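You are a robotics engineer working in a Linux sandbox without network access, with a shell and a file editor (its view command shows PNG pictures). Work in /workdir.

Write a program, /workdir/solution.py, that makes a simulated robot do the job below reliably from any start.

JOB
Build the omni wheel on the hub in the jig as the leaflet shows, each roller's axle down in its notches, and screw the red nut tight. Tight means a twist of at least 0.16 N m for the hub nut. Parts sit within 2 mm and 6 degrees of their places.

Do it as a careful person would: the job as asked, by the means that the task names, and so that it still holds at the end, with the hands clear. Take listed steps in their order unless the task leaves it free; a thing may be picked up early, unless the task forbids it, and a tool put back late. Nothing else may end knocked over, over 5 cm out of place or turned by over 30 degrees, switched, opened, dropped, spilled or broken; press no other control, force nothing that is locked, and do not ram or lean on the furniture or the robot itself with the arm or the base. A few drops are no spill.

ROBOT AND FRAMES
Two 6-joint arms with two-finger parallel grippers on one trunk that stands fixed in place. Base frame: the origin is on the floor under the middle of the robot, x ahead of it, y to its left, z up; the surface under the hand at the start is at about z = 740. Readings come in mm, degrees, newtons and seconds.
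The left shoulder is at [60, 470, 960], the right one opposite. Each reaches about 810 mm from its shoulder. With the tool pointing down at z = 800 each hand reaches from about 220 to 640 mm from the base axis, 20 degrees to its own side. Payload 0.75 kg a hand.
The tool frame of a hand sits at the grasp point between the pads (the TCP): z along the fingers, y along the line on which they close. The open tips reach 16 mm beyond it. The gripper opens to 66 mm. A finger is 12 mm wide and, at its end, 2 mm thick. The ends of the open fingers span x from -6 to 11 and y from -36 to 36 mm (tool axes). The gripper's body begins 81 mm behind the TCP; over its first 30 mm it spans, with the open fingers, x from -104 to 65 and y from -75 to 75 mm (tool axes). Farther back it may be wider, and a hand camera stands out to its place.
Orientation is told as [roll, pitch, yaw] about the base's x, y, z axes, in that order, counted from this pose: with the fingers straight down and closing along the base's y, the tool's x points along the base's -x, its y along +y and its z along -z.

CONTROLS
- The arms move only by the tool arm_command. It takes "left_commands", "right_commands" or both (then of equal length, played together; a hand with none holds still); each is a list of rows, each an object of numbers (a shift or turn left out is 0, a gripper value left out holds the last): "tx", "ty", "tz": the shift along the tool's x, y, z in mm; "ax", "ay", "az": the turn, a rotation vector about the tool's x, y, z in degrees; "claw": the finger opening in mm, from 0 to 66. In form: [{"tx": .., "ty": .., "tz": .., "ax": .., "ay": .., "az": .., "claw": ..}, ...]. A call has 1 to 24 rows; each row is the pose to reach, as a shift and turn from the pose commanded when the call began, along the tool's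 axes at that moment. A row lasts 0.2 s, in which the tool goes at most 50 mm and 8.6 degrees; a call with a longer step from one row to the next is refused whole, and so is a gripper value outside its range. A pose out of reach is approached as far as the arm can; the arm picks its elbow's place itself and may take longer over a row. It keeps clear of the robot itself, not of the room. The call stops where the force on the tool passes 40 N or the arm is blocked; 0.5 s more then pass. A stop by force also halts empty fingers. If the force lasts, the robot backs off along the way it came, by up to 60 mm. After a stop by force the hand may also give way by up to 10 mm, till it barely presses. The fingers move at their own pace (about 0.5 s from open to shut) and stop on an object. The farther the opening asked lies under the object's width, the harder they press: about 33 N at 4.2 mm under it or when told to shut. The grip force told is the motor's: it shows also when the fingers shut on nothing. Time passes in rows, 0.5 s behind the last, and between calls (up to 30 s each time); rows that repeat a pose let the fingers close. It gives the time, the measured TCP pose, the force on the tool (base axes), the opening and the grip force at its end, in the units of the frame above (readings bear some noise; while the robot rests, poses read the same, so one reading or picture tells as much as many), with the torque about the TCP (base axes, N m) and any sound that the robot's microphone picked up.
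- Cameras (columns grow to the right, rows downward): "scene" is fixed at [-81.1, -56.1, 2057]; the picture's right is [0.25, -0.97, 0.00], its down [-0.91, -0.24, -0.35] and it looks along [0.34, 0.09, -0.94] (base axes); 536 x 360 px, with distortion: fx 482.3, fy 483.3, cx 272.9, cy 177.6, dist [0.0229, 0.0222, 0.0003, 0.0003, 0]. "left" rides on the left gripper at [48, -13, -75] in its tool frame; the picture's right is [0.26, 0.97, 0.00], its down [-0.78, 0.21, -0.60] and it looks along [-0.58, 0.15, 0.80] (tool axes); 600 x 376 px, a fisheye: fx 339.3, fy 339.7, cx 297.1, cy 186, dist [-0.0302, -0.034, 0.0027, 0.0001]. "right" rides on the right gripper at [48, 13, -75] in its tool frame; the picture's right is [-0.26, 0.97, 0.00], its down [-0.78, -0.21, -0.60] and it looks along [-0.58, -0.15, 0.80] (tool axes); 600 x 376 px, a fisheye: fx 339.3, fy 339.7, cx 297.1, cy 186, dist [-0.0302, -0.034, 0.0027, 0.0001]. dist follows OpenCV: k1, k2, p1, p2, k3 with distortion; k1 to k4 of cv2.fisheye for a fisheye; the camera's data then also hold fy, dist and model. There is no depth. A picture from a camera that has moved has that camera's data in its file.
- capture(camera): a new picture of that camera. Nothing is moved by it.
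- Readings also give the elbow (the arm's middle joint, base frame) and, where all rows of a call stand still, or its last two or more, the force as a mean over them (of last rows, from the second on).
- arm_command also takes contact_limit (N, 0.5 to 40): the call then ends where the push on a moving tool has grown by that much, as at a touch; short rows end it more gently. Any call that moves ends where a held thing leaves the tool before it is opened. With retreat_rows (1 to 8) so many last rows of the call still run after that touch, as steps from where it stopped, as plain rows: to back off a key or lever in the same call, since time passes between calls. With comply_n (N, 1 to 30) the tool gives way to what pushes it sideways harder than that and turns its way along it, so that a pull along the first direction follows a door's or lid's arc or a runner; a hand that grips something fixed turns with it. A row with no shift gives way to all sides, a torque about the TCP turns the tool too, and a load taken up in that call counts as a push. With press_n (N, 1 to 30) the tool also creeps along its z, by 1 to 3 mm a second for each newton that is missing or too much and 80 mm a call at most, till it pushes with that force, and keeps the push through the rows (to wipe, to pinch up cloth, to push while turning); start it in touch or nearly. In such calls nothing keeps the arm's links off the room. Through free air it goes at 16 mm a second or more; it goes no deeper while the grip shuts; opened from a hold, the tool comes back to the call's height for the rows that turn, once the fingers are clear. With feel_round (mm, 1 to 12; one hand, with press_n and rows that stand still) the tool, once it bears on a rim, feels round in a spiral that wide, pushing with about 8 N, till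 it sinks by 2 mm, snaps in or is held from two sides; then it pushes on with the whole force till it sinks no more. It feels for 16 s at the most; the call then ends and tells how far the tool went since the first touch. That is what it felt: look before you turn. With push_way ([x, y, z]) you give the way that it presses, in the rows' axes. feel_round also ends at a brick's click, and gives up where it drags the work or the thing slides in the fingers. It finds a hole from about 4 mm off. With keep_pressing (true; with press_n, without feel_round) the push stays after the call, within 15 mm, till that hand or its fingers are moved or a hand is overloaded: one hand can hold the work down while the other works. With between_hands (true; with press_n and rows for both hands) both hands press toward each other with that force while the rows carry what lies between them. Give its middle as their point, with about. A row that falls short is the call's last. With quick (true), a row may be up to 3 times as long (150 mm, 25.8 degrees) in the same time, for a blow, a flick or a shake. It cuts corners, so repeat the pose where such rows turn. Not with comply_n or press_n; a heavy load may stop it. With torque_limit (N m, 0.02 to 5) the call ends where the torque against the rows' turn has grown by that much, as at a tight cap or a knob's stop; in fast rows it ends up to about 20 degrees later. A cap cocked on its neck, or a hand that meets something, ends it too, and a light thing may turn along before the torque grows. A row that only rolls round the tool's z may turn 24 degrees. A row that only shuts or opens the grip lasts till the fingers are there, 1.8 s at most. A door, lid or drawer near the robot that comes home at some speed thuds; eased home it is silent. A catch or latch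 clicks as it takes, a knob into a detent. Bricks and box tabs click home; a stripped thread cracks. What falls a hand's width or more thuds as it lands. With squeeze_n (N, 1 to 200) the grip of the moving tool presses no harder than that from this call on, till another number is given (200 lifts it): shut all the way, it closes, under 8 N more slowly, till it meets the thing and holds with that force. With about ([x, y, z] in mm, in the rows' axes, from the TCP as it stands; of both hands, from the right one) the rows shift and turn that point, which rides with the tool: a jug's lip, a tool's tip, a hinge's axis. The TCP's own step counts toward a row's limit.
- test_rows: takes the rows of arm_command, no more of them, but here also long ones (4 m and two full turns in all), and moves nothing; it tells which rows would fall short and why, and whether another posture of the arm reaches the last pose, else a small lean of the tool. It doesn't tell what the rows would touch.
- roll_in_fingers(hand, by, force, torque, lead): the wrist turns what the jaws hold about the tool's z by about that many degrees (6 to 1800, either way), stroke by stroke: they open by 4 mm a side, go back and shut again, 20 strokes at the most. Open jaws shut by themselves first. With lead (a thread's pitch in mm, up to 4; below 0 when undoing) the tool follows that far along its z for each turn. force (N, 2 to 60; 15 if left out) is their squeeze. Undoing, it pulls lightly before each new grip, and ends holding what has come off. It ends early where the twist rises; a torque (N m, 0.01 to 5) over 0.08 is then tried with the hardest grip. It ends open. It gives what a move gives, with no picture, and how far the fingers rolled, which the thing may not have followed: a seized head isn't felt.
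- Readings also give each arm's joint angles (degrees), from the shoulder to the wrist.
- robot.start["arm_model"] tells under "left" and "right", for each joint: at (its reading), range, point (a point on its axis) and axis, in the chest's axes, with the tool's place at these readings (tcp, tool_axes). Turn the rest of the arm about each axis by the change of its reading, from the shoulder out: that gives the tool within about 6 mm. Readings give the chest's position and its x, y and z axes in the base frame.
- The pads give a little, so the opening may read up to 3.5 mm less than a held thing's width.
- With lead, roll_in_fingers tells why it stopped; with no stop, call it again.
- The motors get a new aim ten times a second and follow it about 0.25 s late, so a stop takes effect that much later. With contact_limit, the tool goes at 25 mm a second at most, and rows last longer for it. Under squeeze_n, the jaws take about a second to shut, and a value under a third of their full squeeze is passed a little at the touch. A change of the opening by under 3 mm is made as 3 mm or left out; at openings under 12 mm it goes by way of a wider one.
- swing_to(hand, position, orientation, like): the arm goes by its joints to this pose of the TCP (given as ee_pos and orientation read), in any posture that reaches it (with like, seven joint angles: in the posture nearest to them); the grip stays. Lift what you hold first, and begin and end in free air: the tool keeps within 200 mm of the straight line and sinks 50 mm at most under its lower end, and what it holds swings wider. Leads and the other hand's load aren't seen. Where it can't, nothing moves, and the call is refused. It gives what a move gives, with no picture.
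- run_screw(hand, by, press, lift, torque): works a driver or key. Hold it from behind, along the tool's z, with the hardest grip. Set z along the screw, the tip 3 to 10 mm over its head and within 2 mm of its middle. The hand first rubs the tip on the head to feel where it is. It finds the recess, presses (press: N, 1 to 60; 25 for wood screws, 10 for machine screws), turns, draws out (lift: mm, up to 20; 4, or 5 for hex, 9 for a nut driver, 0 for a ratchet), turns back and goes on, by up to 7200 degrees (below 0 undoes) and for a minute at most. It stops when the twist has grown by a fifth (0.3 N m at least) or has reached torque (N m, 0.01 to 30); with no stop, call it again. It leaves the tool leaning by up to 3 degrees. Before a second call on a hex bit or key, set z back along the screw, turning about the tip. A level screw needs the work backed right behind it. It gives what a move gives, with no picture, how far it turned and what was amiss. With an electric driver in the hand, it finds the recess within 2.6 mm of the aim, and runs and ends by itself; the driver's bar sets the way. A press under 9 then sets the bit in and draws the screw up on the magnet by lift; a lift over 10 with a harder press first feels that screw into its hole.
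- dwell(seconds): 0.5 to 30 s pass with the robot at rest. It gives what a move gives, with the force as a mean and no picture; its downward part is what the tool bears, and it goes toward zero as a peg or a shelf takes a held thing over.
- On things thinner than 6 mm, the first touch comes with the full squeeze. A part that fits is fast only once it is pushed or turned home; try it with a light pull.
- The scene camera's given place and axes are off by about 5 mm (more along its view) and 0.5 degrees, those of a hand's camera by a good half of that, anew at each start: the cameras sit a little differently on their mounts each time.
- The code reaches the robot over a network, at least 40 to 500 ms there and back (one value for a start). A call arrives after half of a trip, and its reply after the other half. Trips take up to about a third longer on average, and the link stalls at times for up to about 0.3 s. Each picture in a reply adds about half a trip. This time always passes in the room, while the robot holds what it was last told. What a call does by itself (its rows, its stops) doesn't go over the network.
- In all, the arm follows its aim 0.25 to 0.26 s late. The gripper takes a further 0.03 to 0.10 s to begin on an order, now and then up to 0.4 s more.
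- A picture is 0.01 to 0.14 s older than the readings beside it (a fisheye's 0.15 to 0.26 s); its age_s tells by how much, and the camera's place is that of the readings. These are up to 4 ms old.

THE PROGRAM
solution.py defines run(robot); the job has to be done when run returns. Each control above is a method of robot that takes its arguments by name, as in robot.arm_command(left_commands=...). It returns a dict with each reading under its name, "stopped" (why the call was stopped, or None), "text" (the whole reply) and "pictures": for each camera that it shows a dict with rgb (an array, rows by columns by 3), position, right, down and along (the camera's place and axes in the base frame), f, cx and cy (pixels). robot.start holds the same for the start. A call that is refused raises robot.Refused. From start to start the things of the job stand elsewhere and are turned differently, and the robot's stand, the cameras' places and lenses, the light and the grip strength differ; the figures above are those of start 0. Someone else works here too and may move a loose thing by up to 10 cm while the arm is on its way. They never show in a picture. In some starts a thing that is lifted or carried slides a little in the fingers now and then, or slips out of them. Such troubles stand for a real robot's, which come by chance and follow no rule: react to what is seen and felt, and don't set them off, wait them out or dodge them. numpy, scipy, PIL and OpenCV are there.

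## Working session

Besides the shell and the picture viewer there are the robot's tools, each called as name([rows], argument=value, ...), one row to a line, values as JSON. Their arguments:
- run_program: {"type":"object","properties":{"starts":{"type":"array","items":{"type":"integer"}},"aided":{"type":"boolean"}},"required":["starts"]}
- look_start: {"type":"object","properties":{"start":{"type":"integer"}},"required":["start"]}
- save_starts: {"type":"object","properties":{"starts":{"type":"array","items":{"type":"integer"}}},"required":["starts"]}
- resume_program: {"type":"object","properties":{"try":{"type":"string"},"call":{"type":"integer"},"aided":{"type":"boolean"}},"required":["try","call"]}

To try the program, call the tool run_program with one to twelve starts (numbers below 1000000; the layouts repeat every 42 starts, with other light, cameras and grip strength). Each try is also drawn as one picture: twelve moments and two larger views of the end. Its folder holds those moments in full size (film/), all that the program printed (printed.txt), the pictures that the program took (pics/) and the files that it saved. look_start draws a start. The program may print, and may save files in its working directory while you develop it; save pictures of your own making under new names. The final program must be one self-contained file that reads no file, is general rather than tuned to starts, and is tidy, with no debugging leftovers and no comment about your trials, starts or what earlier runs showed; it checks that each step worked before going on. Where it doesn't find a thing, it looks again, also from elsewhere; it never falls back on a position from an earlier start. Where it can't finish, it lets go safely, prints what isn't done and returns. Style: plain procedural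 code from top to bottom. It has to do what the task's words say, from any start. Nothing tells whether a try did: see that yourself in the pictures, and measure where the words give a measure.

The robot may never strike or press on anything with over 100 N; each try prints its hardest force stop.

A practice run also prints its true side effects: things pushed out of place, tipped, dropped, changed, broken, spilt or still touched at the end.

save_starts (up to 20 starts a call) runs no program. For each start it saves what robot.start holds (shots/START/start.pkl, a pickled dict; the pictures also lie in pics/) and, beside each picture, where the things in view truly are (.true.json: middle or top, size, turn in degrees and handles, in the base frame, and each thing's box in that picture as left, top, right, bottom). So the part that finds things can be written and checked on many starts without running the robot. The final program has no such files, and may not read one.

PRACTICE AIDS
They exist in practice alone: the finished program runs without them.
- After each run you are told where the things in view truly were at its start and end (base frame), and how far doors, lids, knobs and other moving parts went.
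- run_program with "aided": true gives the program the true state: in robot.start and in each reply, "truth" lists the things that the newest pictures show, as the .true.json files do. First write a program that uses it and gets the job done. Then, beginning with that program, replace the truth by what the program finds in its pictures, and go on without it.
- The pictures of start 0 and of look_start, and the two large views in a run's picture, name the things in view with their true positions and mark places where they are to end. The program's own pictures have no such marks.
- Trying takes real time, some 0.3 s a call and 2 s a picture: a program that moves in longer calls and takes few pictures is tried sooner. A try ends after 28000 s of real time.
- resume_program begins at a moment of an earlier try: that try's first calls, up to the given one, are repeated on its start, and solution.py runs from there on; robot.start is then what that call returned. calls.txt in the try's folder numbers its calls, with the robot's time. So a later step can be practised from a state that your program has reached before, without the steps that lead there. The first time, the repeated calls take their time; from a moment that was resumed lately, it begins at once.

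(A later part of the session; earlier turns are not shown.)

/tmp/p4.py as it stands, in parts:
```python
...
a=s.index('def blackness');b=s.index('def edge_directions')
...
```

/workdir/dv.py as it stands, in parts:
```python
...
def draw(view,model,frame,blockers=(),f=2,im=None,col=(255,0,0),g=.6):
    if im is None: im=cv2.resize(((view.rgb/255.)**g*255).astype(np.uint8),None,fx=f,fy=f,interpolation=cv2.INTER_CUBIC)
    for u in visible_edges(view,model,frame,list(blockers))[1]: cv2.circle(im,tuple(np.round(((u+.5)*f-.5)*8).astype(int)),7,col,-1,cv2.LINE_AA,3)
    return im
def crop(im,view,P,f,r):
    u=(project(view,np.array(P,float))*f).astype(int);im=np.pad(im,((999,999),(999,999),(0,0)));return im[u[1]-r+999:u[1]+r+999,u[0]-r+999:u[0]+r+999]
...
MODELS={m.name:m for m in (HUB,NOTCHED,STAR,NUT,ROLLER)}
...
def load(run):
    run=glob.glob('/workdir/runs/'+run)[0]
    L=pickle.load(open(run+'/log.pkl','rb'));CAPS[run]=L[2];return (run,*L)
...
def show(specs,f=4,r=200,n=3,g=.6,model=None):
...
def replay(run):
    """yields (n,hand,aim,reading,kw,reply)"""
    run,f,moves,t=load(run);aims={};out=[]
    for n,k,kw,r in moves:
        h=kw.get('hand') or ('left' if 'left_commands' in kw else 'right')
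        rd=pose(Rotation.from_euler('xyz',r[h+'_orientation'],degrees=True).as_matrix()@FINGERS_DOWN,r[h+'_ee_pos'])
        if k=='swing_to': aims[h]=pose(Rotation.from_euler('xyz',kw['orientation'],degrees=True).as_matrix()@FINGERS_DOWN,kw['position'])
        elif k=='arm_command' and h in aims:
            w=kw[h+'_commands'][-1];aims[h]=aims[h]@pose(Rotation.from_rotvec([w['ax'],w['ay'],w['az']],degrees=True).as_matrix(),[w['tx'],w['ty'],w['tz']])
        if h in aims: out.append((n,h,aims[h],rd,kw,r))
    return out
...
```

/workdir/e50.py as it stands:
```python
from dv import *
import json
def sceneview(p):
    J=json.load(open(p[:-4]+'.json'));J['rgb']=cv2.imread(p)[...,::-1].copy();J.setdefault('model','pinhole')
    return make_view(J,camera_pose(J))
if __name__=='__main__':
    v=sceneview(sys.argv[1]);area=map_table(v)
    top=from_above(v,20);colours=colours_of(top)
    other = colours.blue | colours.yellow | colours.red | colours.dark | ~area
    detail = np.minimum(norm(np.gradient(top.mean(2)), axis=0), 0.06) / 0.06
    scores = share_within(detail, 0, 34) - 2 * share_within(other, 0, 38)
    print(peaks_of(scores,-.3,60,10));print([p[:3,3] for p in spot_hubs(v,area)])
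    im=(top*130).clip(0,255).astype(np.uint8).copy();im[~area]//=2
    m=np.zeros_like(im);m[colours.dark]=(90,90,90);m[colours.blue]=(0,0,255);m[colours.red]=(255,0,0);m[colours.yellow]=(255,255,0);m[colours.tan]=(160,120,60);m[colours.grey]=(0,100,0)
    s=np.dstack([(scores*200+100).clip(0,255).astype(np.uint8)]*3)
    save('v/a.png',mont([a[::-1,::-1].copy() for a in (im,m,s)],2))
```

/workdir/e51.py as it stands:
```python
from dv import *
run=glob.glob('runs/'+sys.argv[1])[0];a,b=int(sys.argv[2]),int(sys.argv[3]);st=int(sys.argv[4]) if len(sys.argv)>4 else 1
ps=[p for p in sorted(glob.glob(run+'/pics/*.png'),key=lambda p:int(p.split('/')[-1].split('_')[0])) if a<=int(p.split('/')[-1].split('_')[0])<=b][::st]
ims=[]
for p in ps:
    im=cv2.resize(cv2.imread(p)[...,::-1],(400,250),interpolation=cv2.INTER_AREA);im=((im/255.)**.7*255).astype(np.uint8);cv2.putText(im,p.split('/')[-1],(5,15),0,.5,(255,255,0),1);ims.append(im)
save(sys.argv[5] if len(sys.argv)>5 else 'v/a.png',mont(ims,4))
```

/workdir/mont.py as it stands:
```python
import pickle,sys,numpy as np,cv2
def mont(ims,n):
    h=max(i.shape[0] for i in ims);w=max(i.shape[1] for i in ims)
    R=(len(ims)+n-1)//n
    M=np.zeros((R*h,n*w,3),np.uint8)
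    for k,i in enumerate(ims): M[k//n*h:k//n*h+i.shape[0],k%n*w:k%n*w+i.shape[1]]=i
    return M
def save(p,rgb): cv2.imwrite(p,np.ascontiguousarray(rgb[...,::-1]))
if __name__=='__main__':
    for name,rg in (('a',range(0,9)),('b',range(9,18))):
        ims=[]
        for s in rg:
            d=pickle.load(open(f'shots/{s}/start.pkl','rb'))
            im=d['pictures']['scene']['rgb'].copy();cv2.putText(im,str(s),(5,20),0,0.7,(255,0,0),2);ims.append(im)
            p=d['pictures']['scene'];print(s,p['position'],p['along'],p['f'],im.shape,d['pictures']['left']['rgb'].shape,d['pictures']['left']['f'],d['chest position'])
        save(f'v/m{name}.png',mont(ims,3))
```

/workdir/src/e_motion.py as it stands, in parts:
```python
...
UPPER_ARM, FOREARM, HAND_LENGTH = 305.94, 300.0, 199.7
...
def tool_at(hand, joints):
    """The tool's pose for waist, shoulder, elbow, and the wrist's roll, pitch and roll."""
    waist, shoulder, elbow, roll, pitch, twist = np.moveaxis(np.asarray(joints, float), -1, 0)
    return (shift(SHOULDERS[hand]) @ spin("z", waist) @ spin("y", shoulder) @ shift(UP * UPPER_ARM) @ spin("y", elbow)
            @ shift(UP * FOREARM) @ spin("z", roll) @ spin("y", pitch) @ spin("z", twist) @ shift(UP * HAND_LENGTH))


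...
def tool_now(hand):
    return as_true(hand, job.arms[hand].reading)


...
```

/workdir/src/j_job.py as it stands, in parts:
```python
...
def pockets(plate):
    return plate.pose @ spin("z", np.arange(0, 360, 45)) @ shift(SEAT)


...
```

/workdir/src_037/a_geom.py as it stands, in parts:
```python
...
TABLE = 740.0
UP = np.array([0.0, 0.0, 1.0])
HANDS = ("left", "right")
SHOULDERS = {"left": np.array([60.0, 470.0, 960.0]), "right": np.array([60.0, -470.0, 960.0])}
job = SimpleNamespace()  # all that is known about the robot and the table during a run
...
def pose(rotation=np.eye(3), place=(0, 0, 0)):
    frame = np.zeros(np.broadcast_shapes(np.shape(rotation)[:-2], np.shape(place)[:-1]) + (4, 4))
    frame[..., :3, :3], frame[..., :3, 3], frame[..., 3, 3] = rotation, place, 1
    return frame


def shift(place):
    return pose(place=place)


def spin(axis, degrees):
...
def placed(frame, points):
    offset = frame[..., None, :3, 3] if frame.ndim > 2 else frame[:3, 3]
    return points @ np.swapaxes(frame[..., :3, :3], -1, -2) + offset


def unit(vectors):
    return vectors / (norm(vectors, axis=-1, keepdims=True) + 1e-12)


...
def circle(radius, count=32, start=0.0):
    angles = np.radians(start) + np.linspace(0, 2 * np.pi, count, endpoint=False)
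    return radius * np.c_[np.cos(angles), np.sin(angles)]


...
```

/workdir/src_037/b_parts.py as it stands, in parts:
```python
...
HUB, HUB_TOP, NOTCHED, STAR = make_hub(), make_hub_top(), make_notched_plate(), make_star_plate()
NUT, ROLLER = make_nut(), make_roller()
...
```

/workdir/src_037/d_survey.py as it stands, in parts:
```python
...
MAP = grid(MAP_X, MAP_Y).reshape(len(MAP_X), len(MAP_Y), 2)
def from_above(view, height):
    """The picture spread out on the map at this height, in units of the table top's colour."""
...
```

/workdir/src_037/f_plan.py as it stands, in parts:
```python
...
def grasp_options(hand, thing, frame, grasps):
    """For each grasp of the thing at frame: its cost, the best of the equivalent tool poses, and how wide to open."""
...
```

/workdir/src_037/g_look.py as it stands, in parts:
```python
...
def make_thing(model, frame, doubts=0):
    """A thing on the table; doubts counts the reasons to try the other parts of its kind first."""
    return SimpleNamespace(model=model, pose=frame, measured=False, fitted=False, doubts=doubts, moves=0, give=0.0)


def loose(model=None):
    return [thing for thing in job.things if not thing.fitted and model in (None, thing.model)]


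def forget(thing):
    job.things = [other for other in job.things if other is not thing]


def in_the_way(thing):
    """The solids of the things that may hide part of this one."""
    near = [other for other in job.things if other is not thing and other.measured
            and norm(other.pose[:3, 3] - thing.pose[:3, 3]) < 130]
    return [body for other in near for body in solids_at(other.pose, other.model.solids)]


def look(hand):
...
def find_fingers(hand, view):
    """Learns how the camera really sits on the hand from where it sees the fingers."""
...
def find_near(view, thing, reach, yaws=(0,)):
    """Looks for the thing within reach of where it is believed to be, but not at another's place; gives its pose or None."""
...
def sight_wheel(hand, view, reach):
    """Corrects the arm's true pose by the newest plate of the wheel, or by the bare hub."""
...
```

save_starts(starts=[2020,2021,2022,2023,2024,2025,2026,2027,2028,2029,2030,2031,2032,2033,2034,2035,2036,2037,2038,2039])

```text
shots/2020: start.pkl, pics/000_scene.true.json, pics/000_right.true.json, pics/000_left.true.json
shots/2021: start.pkl, pics/000_scene.true.json, pics/000_right.true.json, pics/000_left.true.json
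shots/2022: start.pkl, pics/000_scene.true.json, pics/000_right.true.json, pics/000_left.true.json
shots/2023: start.pkl, pics/000_scene.true.json, pics/000_right.true.json, pics/000_left.true.json
shots/2024: start.pkl, pics/000_scene.true.json, pics/000_right.true.json, pics/000_left.true.json
shots/2025: start.pkl, pics/000_scene.true.json, pics/000_right.true.json, pics/000_left.true.json
shots/2026: start.pkl, pics/000_scene.true.json, pics/000_right.true.json, pics/000_left.true.json
shots/2027: start.pkl, pics/000_scene.true.json, pics/000_right.true.json, pics/000_left.true.json
shots/2028: start.pkl, pics/000_scene.true.json, pics/000_right.true.json, pics/000_left.true.json
shots/2029: start.pkl, pics/000_scene.true.json, pics/000_right.true.json, pics/000_left.true.json
shots/2030: start.pkl, pics/000_scene.true.json, pics/000_right.true.json, pics/000_left.true.json
shots/2031: start.pkl, pics/000_scene.true.json, pics/000_right.true.json, pics/000_left.true.json
shots/2032: start.pkl, pics/000_scene.true.json, pics/000_right.true.json, pics/000_left.true.json
shots/2033: start.pkl, pics/000_scene.true.json, pics/000_right.true.json, pics/000_left.true.json
shots/2034: start.pkl, pics/000_scene.true.json, pics/000_right.true.json, pics/000_left.true.json
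shots/2035: start.pkl, pics/000_scene.true.json, pics/000_right.true.json, pics/000_left.true.json
shots/2036: start.pkl, pics/000_scene.true.json, pics/000_right.true.json, pics/000_left.true.json
shots/2037: start.pkl, pics/000_scene.true.json, pics/000_right.true.json, pics/000_left.true.json
shots/2038: start.pkl, pics/000_scene.true.json, pics/000_right.true.json, pics/000_left.true.json
shots/2039: start.pkl, pics/000_scene.true.json, pics/000_right.true.json, pics/000_left.true.json
```

save_starts(starts=[2040,2041,2042,2043,2044,2045,2046,2047,2048,2049,2050,2051,2052,2053,2054,2055,2056,2057,2058,2059])

```text
shots/2040: start.pkl, pics/000_scene.true.json, pics/000_right.true.json, pics/000_left.true.json
shots/2041: start.pkl, pics/000_scene.true.json, pics/000_right.true.json, pics/000_left.true.json
shots/2042: start.pkl, pics/000_scene.true.json, pics/000_right.true.json, pics/000_left.true.json
shots/2043: start.pkl, pics/000_scene.true.json, pics/000_right.true.json, pics/000_left.true.json
shots/2044: start.pkl, pics/000_scene.true.json, pics/000_right.true.json, pics/000_left.true.json
shots/2045: start.pkl, pics/000_scene.true.json, pics/000_right.true.json, pics/000_left.true.json
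shots/2046: start.pkl, pics/000_scene.true.json, pics/000_right.true.json, pics/000_left.true.json
shots/2047: start.pkl, pics/000_scene.true.json, pics/000_right.true.json, pics/000_left.true.json
shots/2048: start.pkl, pics/000_scene.true.json, pics/000_right.true.json, pics/000_left.true.json
shots/2049: start.pkl, pics/000_scene.true.json, pics/000_right.true.json, pics/000_left.true.json
shots/2050: start.pkl, pics/000_scene.true.json, pics/000_right.true.json, pics/000_left.true.json
shots/2051: start.pkl, pics/000_scene.true.json, pics/000_right.true.json, pics/000_left.true.json
shots/2052: start.pkl, pics/000_scene.true.json, pics/000_right.true.json, pics/000_left.true.json
shots/2053: start.pkl, pics/000_scene.true.json, pics/000_right.true.json, pics/000_left.true.json
shots/2054: start.pkl, pics/000_scene.true.json, pics/000_right.true.json, pics/000_left.true.json
shots/2055: start.pkl, pics/000_scene.true.json, pics/000_right.true.json, pics/000_left.true.json
shots/2056: start.pkl, pics/000_scene.true.json, pics/000_right.true.json, pics/000_left.true.json
shots/2057: start.pkl, pics/000_scene.true.json, pics/000_right.true.json, pics/000_left.true.json
shots/2058: start.pkl, pics/000_scene.true.json, pics/000_right.true.json, pics/000_left.true.json
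shots/2059: start.pkl, pics/000_scene.true.json, pics/000_right.true.json, pics/000_left.true.json
```

```bash
cd /workdir && sed -n '/checkpoint 1/,/checkpoint 2/p' runs/041_start1017/log.txt | awk '$1<=44' | grep -v nudge | awk '/ fit /{k=$1; c[k]++; if(c[k]>2) next} {print}' | cut -c1-150 | head -40; cat > e52.py <<'E'
from dv import *
run=sys.argv[1];calls=[int(a) for a in sys.argv[2:]]
run,fits,moves,truth=load(run)
for c in calls:
    t=truth.get(c) or []
    print(c,[(x['name'][-6:],np.round(x['middle']).tolist(),x.get('turn')) for x in t if 'roller' in x['name'] and x['middle'][0]>590 and abs(x['middle'][1])<100] if t and isinstance(t,list) else str(t)[:600])
E
python3 e52.py 041_start1017 23 28 30 32 44 46 57 68 108; python3 e51.py 041_start1017 24 66 1
```

```text
  20    56 === checkpoint 1
  20    56 fetch_from_behind_hub
  20    56  examine roller[638.  22. 752.] 50
  22    66   travel left <[604.9  42.1 804.6] y114.8 t35.0> err [-2.5  1.4 -2. ] [ 0.4  0.5 -0.1] j [-38.  70.  38.   5.  38.  20.] True
  23    66   fit roller #23 52 0.84 d [-0.1  3.  -2.2] own [ 3.  -0.2 -2.2] rot [-1.5 -0.3  2.8]
  23    66   fit roller #23 46 0.96 d [ 1.8  4.  -0.6] own [ 3.3  2.9 -0.6] rot [ 0.1 -0.   1.2]
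  23    66  -> True
  23    66  take roller[624.  -2. 752.] plan(right 12.2 w24 None)
  25    79   travel left <[ 180.4  578.9 1011.9] y-133.8 t1.4> err [0.9 0.6 1.1] [ 0.2 -0.1 -0.1] j [ 45. -25. 120.   0.  85.  -0.] True
  27    88   travel right <[599.4 -30.4 793.5] y-134.9 t45.4> err [-2.7 -0.2 -4.6] [-0.6  0.6  0. ] j [ 37.  70.  46.  28.  21. -28.] True
  28    88   fit roller #28 32 0.52 d [ -4.3 -16.8   4.8] own [-11.4 -13.4   3.9] rot [ 0.5 -0.  -4.1]
  28    88   fit roller #28 64 0.86 d [ 4.  -9.4  1. ] own [ -0.5 -10.2   0.9] rot [-0.4  0.  -2.6]
  29    92   travel right <[605.  -35.3 789.4] y-136.8 t45.2> err [-2.4  0.6 -1.4] [-0.1  0.3  0.2] j [ 37.  70.  46.  23.  20. -23.] True
  30    92   fit roller #30 32 0.52 d [-12.7  -7.5   6. ] own [-15.   -2.1   4.7] rot [-0.1 -0.  -3.3]
  30    92   fit roller #30 53 0.70 d [-9.  -7.   3.6] own [-11.7  -0.1   2.7] rot [ 4.3 -0.6 -7.2]
  31    97   travel right <[602.9 -47.2 788.4] y-129.5 t46.9> err [-0.1 -1.3 -1.7] [-0.4  0.1 -0.2] j [ 32.  70.  47.  50.  28. -56.] True
  32    97   fit roller #32 31 0.50 d [-0.5 -4.2  3.7] own [-3.1 -3.   3.6] rot [ -1.2   0.  -14.9]
  32    97   fit roller #32 48 0.67 d [ 1.9 -2.9  1.9] own [ 0.7 -3.3  2.1] rot [-0.1 -1.   7.4]
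  35   104   glide right [616.7 -23.8 755.2] [ 0.5  0.5 -0.7] 8 -> 7.6
  39   109   glide right [616.7 -23.8 755.2] [ 0.5  0.5 -0.7] 0.3 -> -0.7
  40   112   set_claw right 0 -> None
  41   114   set_claw right 42.5 -> None
  42   116   move_straight right [-15.5 -14.7  21.1] -> True
  42   116  -> False
  42   116  examine roller[619. -22. 752.] 50
  43   120   travel right <[591.3 -48.8 804.5] y-153.1 t35.0> err [ 0.1 -0.6 -1.2] [-0.2  0.1 -0.1] j [37. 68. 42. 11. 35.  3.] True
  44   120   fit roller #44 31 0.48 d [-8.1  5.3 12. ] own [ 7.3 -4.4 12.8] rot [ 1.1 -0.2 -3.5]
  44   120   fit roller #44 57 0.77 d [ 6.2 12.7 -0.2] own [ 9.9 10.   0.6] rot [-2.   0.7  3.4]
  44   120  -> True
  44   120  take roller[625.  -9. 752.] plan(right 9.7 w24 None)Traceback (most recent call last):
  File "/workdir/e52.py", line 6, in <module>
    print(c,[(x['name'][-6:],np.round(x['middle']).tolist(),x.get('turn')) for x in t if 'roller' in x['name'] and x['middle'][0]>590 and abs(x['middle'][1])<100] if t and isinstance(t,list) else str(t)[:600])
                                                                                                                   ~^^^^^^^^^^
KeyError: 'middle'
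```

View /workdir/v/a.png

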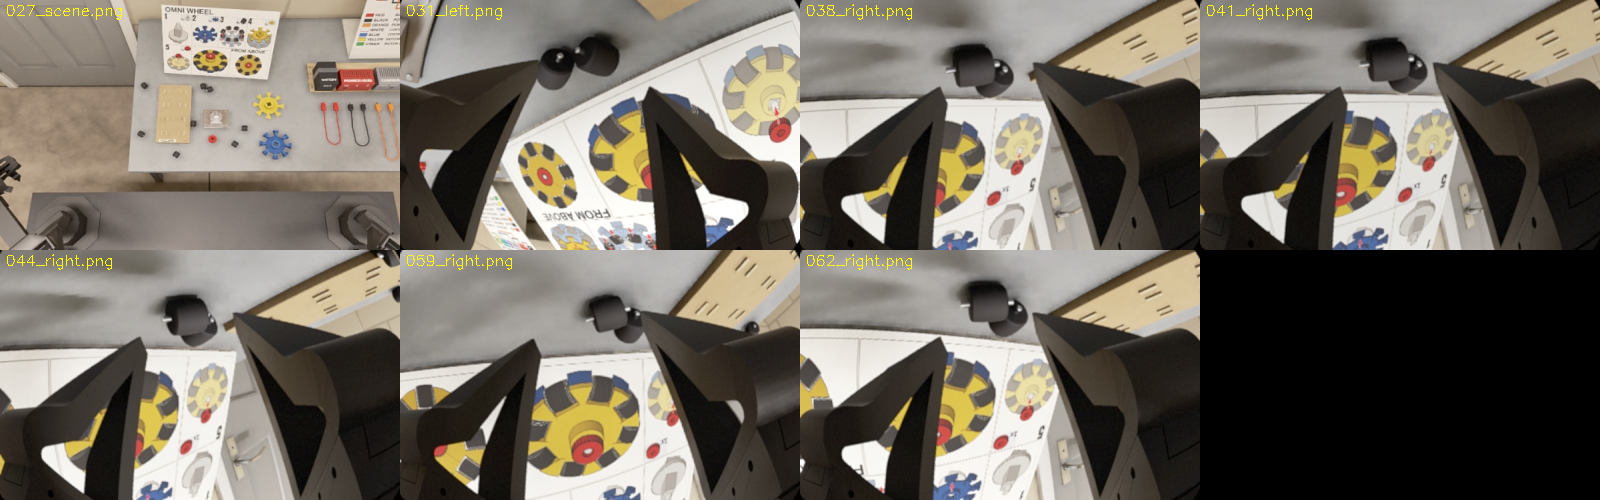

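```bash
cd /workdir && grep -n -E "roller\[ ?6[2-6][0-9]\. +-?[0-9]{1,2}\. " runs/041_start1017/log.txt | cut -c1-150 | head -24; python3 - <<'E'
from dv import *
run,fits,moves,truth=load('041_start1017')
t=truth[23];print(type(t), (t[0] if isinstance(t,list) else list(t.items())[:1]))
E
```

```text
20:  20    56  examine roller[638.  22. 752.] 50
25:  23    66  take roller[624.  -2. 752.] plan(right 12.2 w24 None)
102:  44   120  take roller[625.  -9. 752.] plan(right 9.7 w24 None)
459: 242   480 -> roller[638.  25. 752.]
460: 242   480 plan_move roller[638.  25. 752.] [5] -> plan(left 9.0 w24 None)
461: 242   480 take roller[638.  25. 752.] plan(left 9.0 w24 None)
481: 257   513  examine roller[641.  22. 752.] 50
498: 259   518 -> roller[651. -27. 752.]
499: 259   518 plan_move roller[651. -27. 752.] [5] -> plan(left inf w24 <[541.1 -26.4 783.3] y0.7 t0.0>)
765: 416   785 -> roller[651. -27. 752.]
766: 416   785 plan_move roller[651. -27. 752.] [.] -> plan(left inf w24 <[541.1 -26.4 783.3] y0.7 t0.0>)
770: 419   797 -> roller[651. -27. 752.]
771: 419   797 plan_move roller[651. -27. 752.] [.] -> plan(left inf w24 <[541.1 -26.4 783.3] y0.7 t0.0>)
774: 420   797 -> roller[651. -27. 752.]
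775: 420   797 plan_move roller[651. -27. 752.] [.] -> plan(left inf w24 <[541.1 -26.4 783.3] y0.7 t0.0>)
816: 429   839 -> roller[651. -27. 752.]
817: 429   839 plan_move roller[651. -27. 752.] [.] -> plan(left inf w24 <[541.1 -26.4 783.3] y0.7 t0.0>)
820: 430   839 -> roller[651. -27. 752.]
821: 430   839 plan_move roller[651. -27. 752.] [.] -> plan(left inf w24 <[541.1 -26.4 783.3] y0.7 t0.0>)
843: 435   865 -> roller[651. -27. 752.]
844: 435   865 plan_move roller[651. -27. 752.] [.] -> plan(left inf w24 <[541.1 -26.4 783.3] y0.7 t0.0>)
904: 448   920 -> roller[651. -27. 752.]
905: 448   920 plan_move roller[651. -27. 752.] [.] -> plan(left inf w24 <[541.1 -26.4 783.3] y0.7 t0.0>)
908: 449   920 -> roller[651. -27. 752.]
<class 'list'> {'name': 'notched plate', 'centre': [376.0, -243.0, 747.0], 'size': [117.0, 117.0, 15.0], 'yaw': -118.0, 'tilt': 0, 'foot_top_z': [740.0, 755.0]}
```

```bash
cd /workdir && sed -n '461,499p' runs/041_start1017/log.txt | awk '/ fit /{k=$1; c[k]++; if(c[k]>2) next} {print}' | cut -c1-160; python3 - <<'E'
from dv import *
run,fits,moves,truth=load('041_start1017')
for c in sorted(truth):
    if c<60 or 240<c<262: print(c,[(x['centre'],x['yaw']) for x in truth[c] or [] if 'roller' in x['name'] and x['centre'][0]>590 and abs(x['centre'][1])<100])
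show([('041_start1017',245),('041_start1017',259)],f=3,r=200,n=2)
E
```

```text
 242   480 take roller[638.  25. 752.] plan(left 9.0 w24 None)
 243   489  travel left <[616.1  59.5 790.2] y119.1 t50.3> err [-0.4  1.6 -2.1] [ 0.2  0.2 -0.1] j [-29.  70.  50. -57.  28.  76.] True
 244   489  fit roller #244 58 0.94 d [ 3.9 -2.7  3.1] own [3.3 3.5 3. ] rot [-0.  -0.  -0.7]
 245   492  travel left <[622.9  53.2 786.4] y118.4 t50.3> err [-0.9  1.  -4.1] [ 0.4  0.2 -0.1] j [-29.  72.  45. -54.  29.  72.] True
 246   492  fit roller #246 59 0.95 d [-0.4  0.2 -0.2] own [-0.3 -0.3 -0.2] rot [-0.5  0.  -0.3]
 247   494   nudge [ 3.4 -5.2 -1.9] got [ 3.8 -4.8 -1.3] F 5.0 off 
 248   495   nudge [ 2.4 -4.5 -3.3] got [ 1.9 -5.3 -4. ] F 5.6 off 
 249   496   nudge [ 2.9 -4.  -3.5] got [ 3.2 -4.  -2.7] F 5.6 off 
 250   498   nudge [ 1.1 -1.8 -2.1] got [ 2.5 -1.7 -1.4] F 5.8 off 
 250   498  glide left [639.6  25.5 754.9] [ 0.4 -0.7 -0.6] 8 -> 8.0
 251   499   nudge [ 0.7 -2.  -2.2] got [ 0.1 -1.4 -3.1] F 6.3 off 
 252   500   nudge [ 1.1 -2.2 -1.8] got [ 0.6 -2.2 -1.2] F 6.5 off 
 253   501   nudge [ 0.9 -1.5 -1.4] got [ 0.4 -1.7 -1.7] F 5.4 off 
 253   501  glide left [639.6  25.5 754.9] [ 0.4 -0.7 -0.6] 0.3 -> 0.2
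 254   507   !! arm_command stopped in row 1 (left hand): the held thing left the tool; the commanded pose is now the measured one []
 255   509  set_claw left 0 -> None
 256   511  set_claw left 42.5 -> None
 257   513  move_straight left [-11.7  19.8  19.3] -> True
 257   513 -> False
 257   513 locate roller
 257   513  examine roller[641.  22. 752.] 50
 258   518   travel left <[607.7  41.9 804.5] y150.0 t35.0> err [-1.3  0.5 -2.4] [0.  0.5 0. ] j [-38.  71.  36.   5.  40. -10.] True
 259   518   fit roller #259 30 0.73 d [ -8.6 -35.2  11.1] own [ 25.4 -25.7  11.6] rot [-0.7  0.1 -3.2]
 259   518   fit roller #259 35 0.78 d [ -2.  -37.6   8.6] own [31.9 19.1 10.6] rot [-2.1  2.1  4.3]
 259   518  -> True
 259   518 -> roller[651. -27. 752.]
 259   518 plan_move roller[651. -27. 752.] [5] -> plan(left inf w24 <[541.1 -26.4 783.3] y0.7 t0.0>)
5 [([636.0, 29.0, 752.0], -84.0), ([621.0, 3.0, 752.0], 24.0)]
8 [([636.0, 29.0, 752.0], -84.0), ([621.0, 3.0, 752.0], 24.0)]
10 [([636.0, 29.0, 752.0], -84.0), ([621.0, 3.0, 752.0], 24.0)]
15 [([636.0, 29.0, 752.0], -84.0), ([621.0, 3.0, 752.0], 24.0)]
17 [([636.0, 29.0, 752.0], -84.0), ([621.0, 3.0, 752.0], 24.0)]
20 [([636.0, 29.0, 752.0], -84.0), ([621.0, 3.0, 752.0], 24.0)]
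23 [([636.0, 29.0, 752.0], -84.0), ([621.0, 3.0, 752.0], 24.0)]
28 [([636.0, 29.0, 752.0], -84.0), ([621.0, 3.0, 752.0], 24.0)]
30 [([636.0, 29.0, 752.0], -84.0), ([621.0, 3.0, 752.0], 24.0)]
32 [([636.0, 29.0, 752.0], -84.0), ([621.0, 3.0, 752.0], 24.0)]
44 [([636.0, 29.0, 752.0], -84.0), ([621.0, 3.0, 752.0], 24.0)]
46 [([636.0, 29.0, 752.0], -84.0), ([621.0, 3.0, 752.0], 24.0)]
57 [([636.0, 29.0, 752.0], -84.0), ([623.0, 3.0, 780.0], 46.0)]
242 [([636.0, 29.0, 752.0], -84.0)]
244 [([636.0, 29.0, 752.0], -84.0)]
246 [([636.0, 29.0, 752.0], -84.0)]
259 [([648.0, -20.0, 752.0], 99.0)]Traceback (most recent call last):
  File "<stdin>", line 5, in <module>
  File "/workdir/dv.py", line 29, in show
    v=getview(run,Fs[0],fits);im=None
                  ~~^^^
IndexError: list index out of range
```

```bash
cd /workdir && cat > e53.py <<'E'
from dv import *
import json,os
C=[]
for p in sorted(glob.glob('shots/*/pics/000_scene.json'))+sorted(glob.glob('runs/0[3-4]*/pics/000_scene.json')):
    J=json.load(open(p));k=p.split('/')[1].split('start')[-1]
    if k not in [c[0] for c in C]: C.append((k,np.array(J['position']),J['f']))
P_=np.array([c[1] for c in C]);print(len(C),P_.min(0),P_.max(0))
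d=np.minimum(*[norm(P_[:,:2]-s[:2],axis=1) for s in SHOULDERS.values()])
for i in np.argsort(d+0.5*P_[:,2])[:22]: print(C[i][0],P_[i].round(),round(d[i]),C[i][2])
im=np.full((700,1000,3),255,np.uint8)
f=lambda p:(int(500-p[1]*.35),int(400-p[0]*.35))
for s in SHOULDERS.values(): cv2.circle(im,f(s),8,(0,0,0),-1)
cv2.rectangle(im,f((250,450)),f((700,-400)),(0,160,0),1)
for k,p,_ in C: cv2.putText(im,'%d'%(p[2]/100),f(p),0,.4,(255,0,0) if p[2]<1500 else (0,0,255),1)
save('v/a.png',im)
E
python3 e53.py
```

```text
129 [ -186.3 -1106.8  1368. ] [ 366.2  824.7 2218.3]
19 [ 189.  558. 1505.] 156 482.3
113 [ 227. -581. 1418.] 200 425.9
6 [ 158.  680. 1497.] 231 461.8
1010 [ 169. -793. 1406.] 341 482.3
14 [   0. -309. 1751.] 172 482.3
2024 [ 160.  310. 1727.] 188 455.4
2017 [ 244. -805. 1368.] 382 464.9
90 [ 288.  410. 1711.] 236 481.3
2040 [ 127.  256. 1738.] 224 482.3
2010 [ 126. -279. 1786.] 202 334.4
121 [  42.  252. 1758.] 219 399.9
1015 [ 210. -279. 1756.] 243 354.9
1018 [ 317.  825. 1368.] 438 406.6
5 [ 285. -353. 1757.] 253 411.9
2007 [ 182.  228. 1733.] 271 471.7
1 [ 276. -333. 1766.] 256 482.3
2036 [  32.  279. 1897.] 193 383.6
2020 [  77. -176. 1709.] 295 370.5
1013 [ 366. -788. 1418.] 442 425.6
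2030 [ 226. -287. 1814.] 248 462.5
2053 [  98. -187. 1742.] 286 381.7
20 [ 309. -331. 1745.] 285 458.5
```

View /workdir/v/a.png

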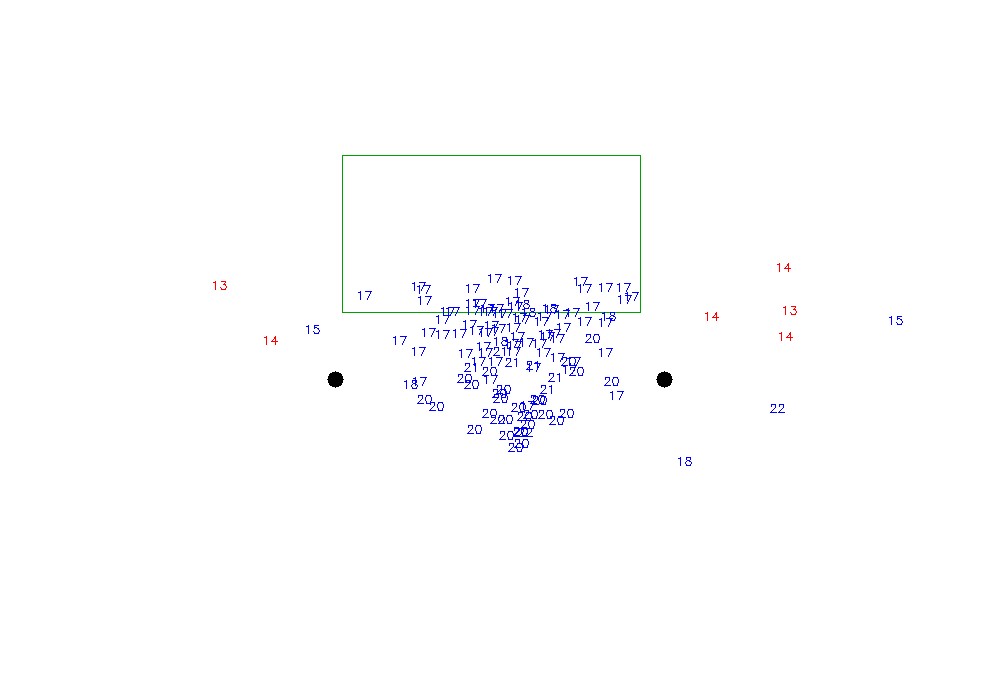

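```bash
cd /workdir && cat > e54.py <<'E'
from dv import *
import json,os
from e50 import sceneview
def arm_balls(hand,joints):
    w,s,e=joints[:3]
    elbow=shift(SHOULDERS[hand])@spin('z',w)@spin('y',s)@shift(UP*UPPER_ARM)
    tool=tool_at(hand,joints)
    pts=[SHOULDERS[hand]-100*UP,SHOULDERS[hand],elbow[:3,3],*placed(tool,np.array([(0,0,-HAND_LENGTH),(-20,0,-110),(0,0,-40)]))]
    return np.vstack([np.linspace(a,b,6) for a,b in zip(pts,pts[1:])])
def shadow(eye,balls,r=80):
    sight=unit(np.dstack([MAP,np.full(MAP.shape[:2],TABLE+12)])-eye);to=balls-eye
    return (sight@to.T>np.sqrt((to**2).sum(1)-r*r)).any(2)
if __name__=='__main__':
    C={}
    for p in sorted(glob.glob('shots/*/pics/000_scene.json'))+sorted(glob.glob('runs/0[3-4]*/pics/000_scene.json')):
        J=json.load(open(p));C[p.split('/')[1].split('start')[-1]]=np.array(J['position'])
    roi=(MAP[...,0]>200)&(MAP[...,0]<700)&(abs(MAP[...,1])<450)
    for k,eye in C.items():
        row=[int((shadow(eye,np.vstack([arm_balls(h,(w*s,-25,120,0,85,0)) for h,s in(('left',1),('right',-1))]))&roi).sum()*4/100) for w in (45,70,90,110,135)]
        if max(row)>0: print(k,eye.round(),row)
    ims=[]
    for p in ('runs/041_start1010/pics/027_scene.png','runs/041_start1012/pics/027_scene.png'):
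        v=sceneview(p);im=(from_above(v,12)*130).clip(0,255).astype(np.uint8).copy()
        for w,c in((45,(255,0,0)),(90,(0,255,0))):
            m=shadow(v.camera[:3,3],arm_balls('right',(-w,-25,120,0,85,0)));cv2.drawContours(im,cv2.findContours(m.astype(np.uint8),0,1)[0],-1,c,1)
        ims.append(im[::-1,::-1].copy())
    save('v/a.png',mont(ims,2))
E
python3 e54.py
```

```text
0 [ -81.  -56. 2057.] [0, 0, 17, 49, 11]
121 [  42.  252. 1758.] [0, 0, 29, 145, 173]
14 [   0. -309. 1751.] [0, 3, 127, 307, 354]
163 [ -54. -107. 2086.] [0, 0, 23, 73, 54]
19 [ 189.  558. 1505.] [19, 0, 0, 0, 386]
2 [ 109. -140. 1762.] [0, 0, 0, 3, 2]
2000 [ -49. -167. 2078.] [0, 0, 38, 112, 110]
2001 [ -59.  -48. 2072.] [0, 0, 9, 38, 8]
2007 [ 182.  228. 1733.] [0, 0, 0, 0, 21]
2010 [ 126. -279. 1786.] [0, 0, 0, 37, 118]
2012 [ 213. -218. 1758.] [0, 0, 0, 0, 5]
2014 [  -9.  -83. 2069.] [0, 0, 3, 38, 26]
2016 [ -97.   96. 2053.] [0, 0, 40, 85, 46]
2017 [ 244. -805. 1368.] [917, 0, 0, 0, 0]
2018 [-104.  -36. 2054.] [0, 0, 18, 45, 0]
2020 [  77. -176. 1709.] [0, 0, 0, 32, 24]
2022 [  18.   13. 2042.] [0, 0, 0, 4, 0]
2023 [  86.  -73. 2133.] [0, 0, 0, 5, 12]
2024 [ 160.  310. 1727.] [0, 0, 0, 5, 113]
2025 [ -50.   52. 2043.] [0, 0, 7, 35, 6]
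2027 [ -29.  205. 2071.] [0, 0, 36, 122, 141]
2030 [ 226. -287. 1814.] [0, 0, 0, 0, 20]
2034 [ -33.  -30. 2084.] [0, 0, 1, 25, 0]
2035 [-112.    4. 2032.] [0, 0, 14, 35, 0]
2036 [  32.  279. 1897.] [0, 0, 20, 142, 203]
2037 [  98. -172. 2098.] [0, 0, 0, 18, 52]
2039 [ -66.    8. 2084.] [0, 0, 5, 34, 0]
2040 [ 127.  256. 1738.] [0, 0, 0, 31, 92]
2041 [  51.  125. 2099.] [0, 0, 0, 29, 42]
2044 [ 163. -242. 2055.] [0, 0, 0, 0, 50]
2045 [  70. -196. 2048.] [0, 0, 0, 42, 79]
2047 [-148.  -20. 2086.] [0, 0, 36, 64, 0]
2052 [-135.  -39. 2090.] [0, 0, 33, 65, 8]
2053 [  98. -187. 1742.] [0, 0, 0, 25, 34]
2054 [ -71. -140. 2063.] [0, 0, 43, 106, 86]
2055 [  41. -296. 2084.] [0, 0, 0, 95, 176]
2058 [ -12.  -90. 2079.] [0, 0, 5, 42, 32]
21 [ -11.  240. 2059.] [0, 0, 29, 129, 167]
22 [ -54.  -64. 2072.] [0, 0, 11, 45, 18]
29 [ -37. -770. 2206.] [195, 83, 98, 235, 423]
30 [ -67.   30. 2056.] [0, 0, 7, 32, 0]
6 [ 158.  680. 1497.] [566, 19, 0, 84, 855]
7 [  54. -136. 2118.] [0, 0, 0, 31, 49]
79 [  19. -114. 2107.] [0, 0, 0, 40, 45]
101 [  71.   53. 2074.] [0, 0, 0, 4, 3]
113 [ 227. -581. 1418.] [34, 0, 0, 0, 137]
88 [-102.  -37. 2011.] [0, 0, 16, 36, 0]
92 [-186. -504. 1894.] [298, 471, 683, 850, 901]
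32 [  -8.   22. 2058.] [0, 0, 0, 13, 0]
35 [  33.  103. 2058.] [0, 0, 0, 28, 30]
36 [ 176.  186. 1778.] [0, 0, 0, 0, 8]
39 [-103.  -51. 2218.] [0, 0, 26, 78, 37]
41 [  82.  105. 2111.] [0, 0, 0, 11, 24]
1010 [ 169. -793. 1406.] [2318, 265, 0, 0, 308]
1012 [  216. -1107.  1579.] [796, 0, 0, 0, 18]
1015 [ 210. -279. 1756.] [0, 0, 0, 0, 28]
1017 [   7.   23. 2066.] [0, 0, 0, 10, 0]
1018 [ 317.  825. 1368.] [18, 0, 0, 0, 0]
```

View /workdir/v/a.png

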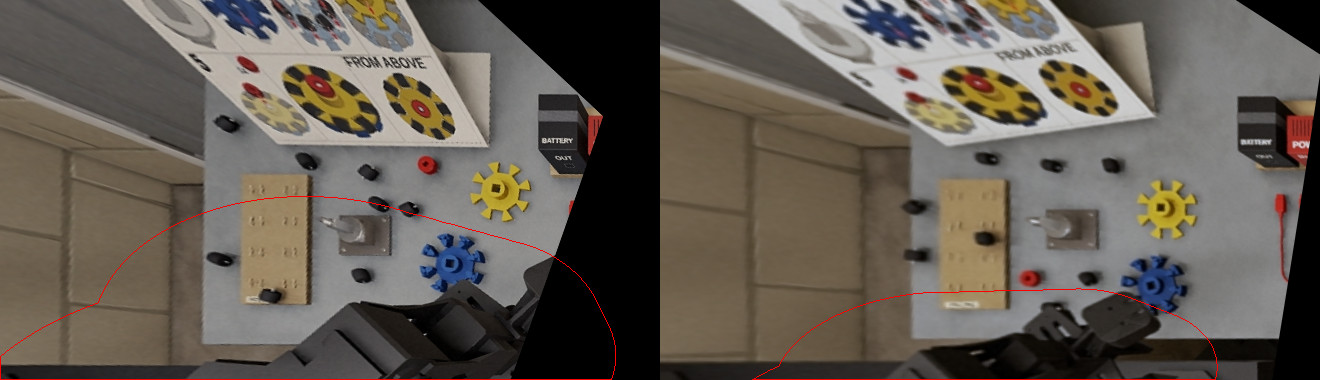

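```bash
cd /workdir && cat > e55.py <<'E'
from dv import *
import json
run='runs/040_start1017'
def pic(n,c='right'):
    p='%s/pics/%03d_%s.png'%(run,n,c);J=json.load(open(p[:-4]+'.json'));J['rgb']=cv2.imread(p)[...,::-1].copy();return J
job.hub=make_thing(HUB,shift((490,-20,740))@spin('z',-90));job.top=make_thing(NOTCHED,shift((490,-20,771.8)));job.things=[job.hub,job.top]
for k,s in enumerate(pockets(job.top)):
    if k not in(0,7): job.things.append(make_thing(ROLLER,s))
for t in job.things: t.measured=t.fitted=True
mount=pose(Rotation.from_matrix(np.array([[.26*-1,.97,0],[-.78,-.21,-.6],[-.58,-.15,.8]]).T).as_matrix(),(48,13,-75))
arm=SimpleNamespace(turn=np.eye(3),offset=np.zeros(3),held=None,opening=50,told_mount=mount,mount=mount);job.arms={'right':arm}
ims=[]
for n,op in ((586,50),(588,50),(590,42),(592,50),(595,42),(597,50),(599,42),(601,50)):
    J=pic(n);arm.opening=op;job.robot=SimpleNamespace(capture=lambda camera:{'pictures':{'right':J}})
    v=look('right')
    if n==586: find_fingers('right',v)
    ok=sight_wheel('right',v,30)
    r=make_thing(ROLLER,shift(UP*6)@pockets(job.top)[7]);job.things.append(r)
    a=find_near(v,r,44,ROLLER.yaws);b=find_near(v,r,20)
    print(n,ok,(tool_now('right')[:3,3]).round(),[None if x is None else (x[:3,3].round(1),x[:3,1].round(2)) for x in(a,b)])
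    im=draw(v,ROLLER,a if a is not None else r.pose,in_the_way(r),3)
    if b is not None: draw(v,ROLLER,b,in_the_way(r),3,im,(0,255,0))
    ims.append(crop(im,v,r.pose[:3,3],3,160).copy());forget(r)
save('v/a.png',mont(ims,4))
E
python3 e55.py
```

```text
586 True [514. -65. 844.] [(array([524.6, -56.2, 789. ]), array([0.73, 0.69, 0.02])), (array([524.6, -56.2, 789. ]), array([0.73, 0.69, 0.02]))]
588 True [504. -68. 866.] [(array([521.6, -54.4, 793.7]), array([-0.75,  0.67,  0.02])), (array([518.6, -58.1, 796.3]), array([0.79, 0.62, 0.01]))]
590 True [510. -59. 848.] [None, (array([519.8, -58.7, 794.8]), array([0.75, 0.66, 0.02]))]
592 True [507. -64. 857.] [(array([521.6, -54.3, 793.5]), array([-0.75,  0.66,  0.01])), None]
595 True [513. -63. 847.] [(array([521.2, -58.1, 793.5]), array([0.75, 0.66, 0.02])), (array([521.2, -58.1, 793.5]), array([0.75, 0.66, 0.02]))]
597 True [507. -62. 858.] [(array([521.7, -54.1, 793.5]), array([-0.75,  0.66,  0.01])), (array([522.8, -56.7, 791. ]), array([0.78, 0.63, 0.02]))]
599 True [510. -58. 847.] [(array([520. , -58.5, 794.7]), array([-0.76, -0.65, -0.01])), None]
601 True [506. -64. 854.] [(array([521.2, -54.3, 793.9]), array([-0.75,  0.66,  0.01])), None]
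```

View /workdir/v/a.png

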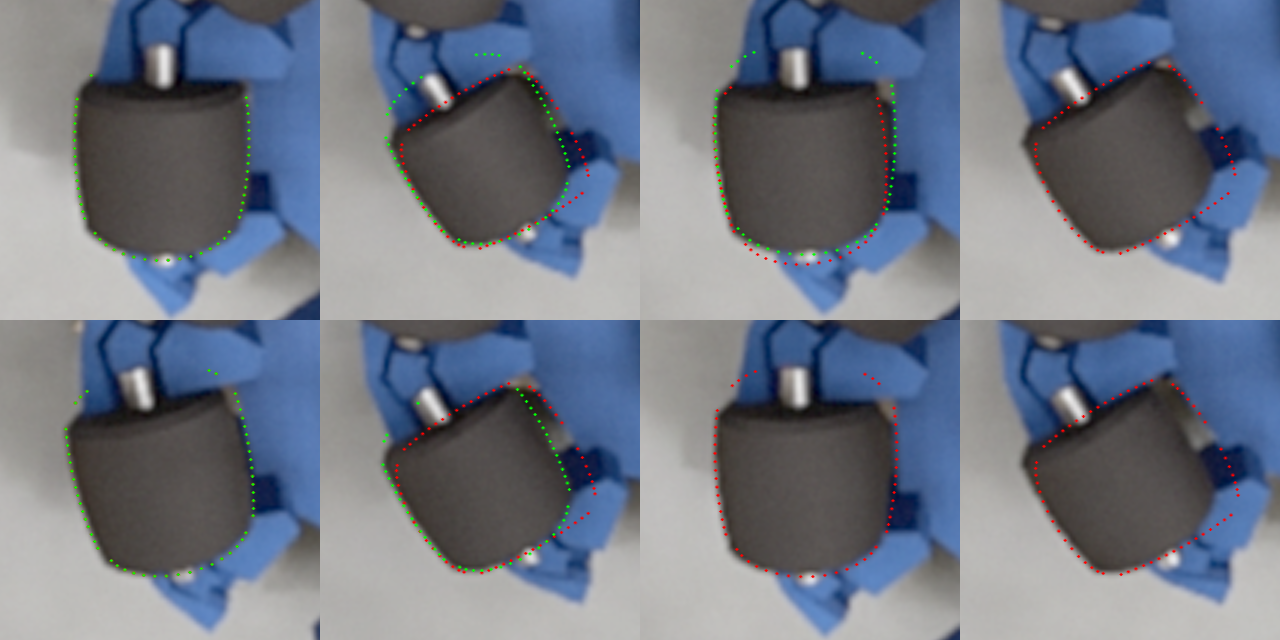

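```bash
cd /workdir && sed -e 's/a=find_near(v,r,44,ROLLER.yaws);b=find_near(v,r,20)/t0=time.time();A=search_any_roller(v,r.pose,grid(spread(20,2),spread(20,2),spread(16,8)),in_the_way(r));a=A.pose;b=None;print(A.share,A.count,axle_contrast(v,a,in_the_way(r)),blackness(v,a,in_the_way(r)),time.time()-t0)/' -e 's/im=draw(v,ROLLER,a/im=draw(v,WHOLE_ROLLER,a/' e55.py > e56.py && python3 e56.py; cat e33.py | head -20; cat > e57.py <<'E'
from dv import *
class Un(pickle.Unpickler):
    def persistent_load(s,k): return MODELS.get(k)
n,v=Un(open('runs/041_start1017/ck9.pkl','rb')).load();vars(job).update(v)
r=[t for t in loose(ROLLER) if t.measured][0];print(r.pose[:3,3],r.pose[:3,1]);allthings=job.things
for name,th in(('all',allthings),('hub only',[job.hub,r]),('none',[r])):
    job.things=th
    for h in HANDS:
        print(name,h,[grasp_options(h,r,r.pose,g).costs.min().round(1) for g in [ROLLER.grasps,*ROLLER.rough_grasps]])
print([c[:,:2].round() for _,c in job.fixtures[-1:]])
E
python3 e57.py
```

```text
1.0 55 1.0 0.8979591836734694 1.3110876083374023
586 True [514. -65. 844.] [(array([524.3, -56.2, 789.5]), array([0.69, 0.69, 0.2 ])), None]
0.8245614035087719 47 1.0 0.8775510204081632 1.3339564800262451
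588 True [504. -68. 866.] [(array([524.2, -56.2, 789.7]), array([0.7 , 0.68, 0.22])), None]
0.9454545454545454 52 1.0 0.8979591836734694 1.3069982528686523
590 True [510. -59. 848.] [(array([524.3, -56.3, 789.5]), array([0.69, 0.7 , 0.2 ])), None]
0.847457627118644 50 1.0 0.84 1.3035030364990234
592 True [507. -64. 857.] [(array([524.4, -56.1, 789.4]), array([0.69, 0.69, 0.2 ])), None]
0.875 49 1.0 0.9 1.2631466388702393
595 True [513. -63. 847.] [(array([524.1, -56.4, 789.7]), array([0.69, 0.7 , 0.17])), None]
0.847457627118644 50 1.0 0.8979591836734694 1.2577605247497559
597 True [507. -62. 858.] [(array([523.3, -56.3, 790.8]), array([0.73, 0.65, 0.21])), None]
0.8545454545454545 47 1.0 0.8775510204081632 1.263685941696167
599 True [510. -58. 847.] [(array([524.6, -56. , 789.1]), array([0.69, 0.7 , 0.2 ])), None]
0.9152542372881356 54 1.0 0.82 1.2861204147338867
601 True [506. -64. 854.] [(array([524.3, -56.2, 789.5]), array([0.69, 0.7 , 0.19])), None]
from dv import *
class Un(pickle.Unpickler):
    def persistent_load(s,k): return MODELS.get(k)
def ck(p):
    n,v=Un(open(p,'rb')).load();vars(job).update(v)
if __name__=='__main__':
  for p in sorted(glob.glob('runs/02[2-8]*/ck2.pkl')):
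    try: ck(p)
    except Exception as e: print(p,e);continue
    print(p[5:-8],*[f"{h} {Rotation.from_matrix(a.at_wheel[0]).as_rotvec(degrees=True).round(1)} {a.at_wheel[1].round()}" for h,a in job.arms.items()])
[651.13 -26.67 752.  ] [0.98 0.22 0.02]
all left [np.float64(inf), np.float64(inf), np.float64(inf)]
all right [np.float64(inf), np.float64(inf), np.float64(inf)]
hub only left [np.float64(inf), np.float64(inf), np.float64(inf)]
hub only right [np.float64(inf), np.float64(20.0), np.float64(inf)]
none left [np.float64(inf), np.float64(inf), np.float64(inf)]
none right [np.float64(inf), np.float64(20.0), np.float64(inf)]
[array([[ 676., -240.],
       [ 710.,  178.],
       [ 875., -256.],
       [ 909.,  162.],
       [ 791., -249.],
       [ 825.,  169.]])]
```

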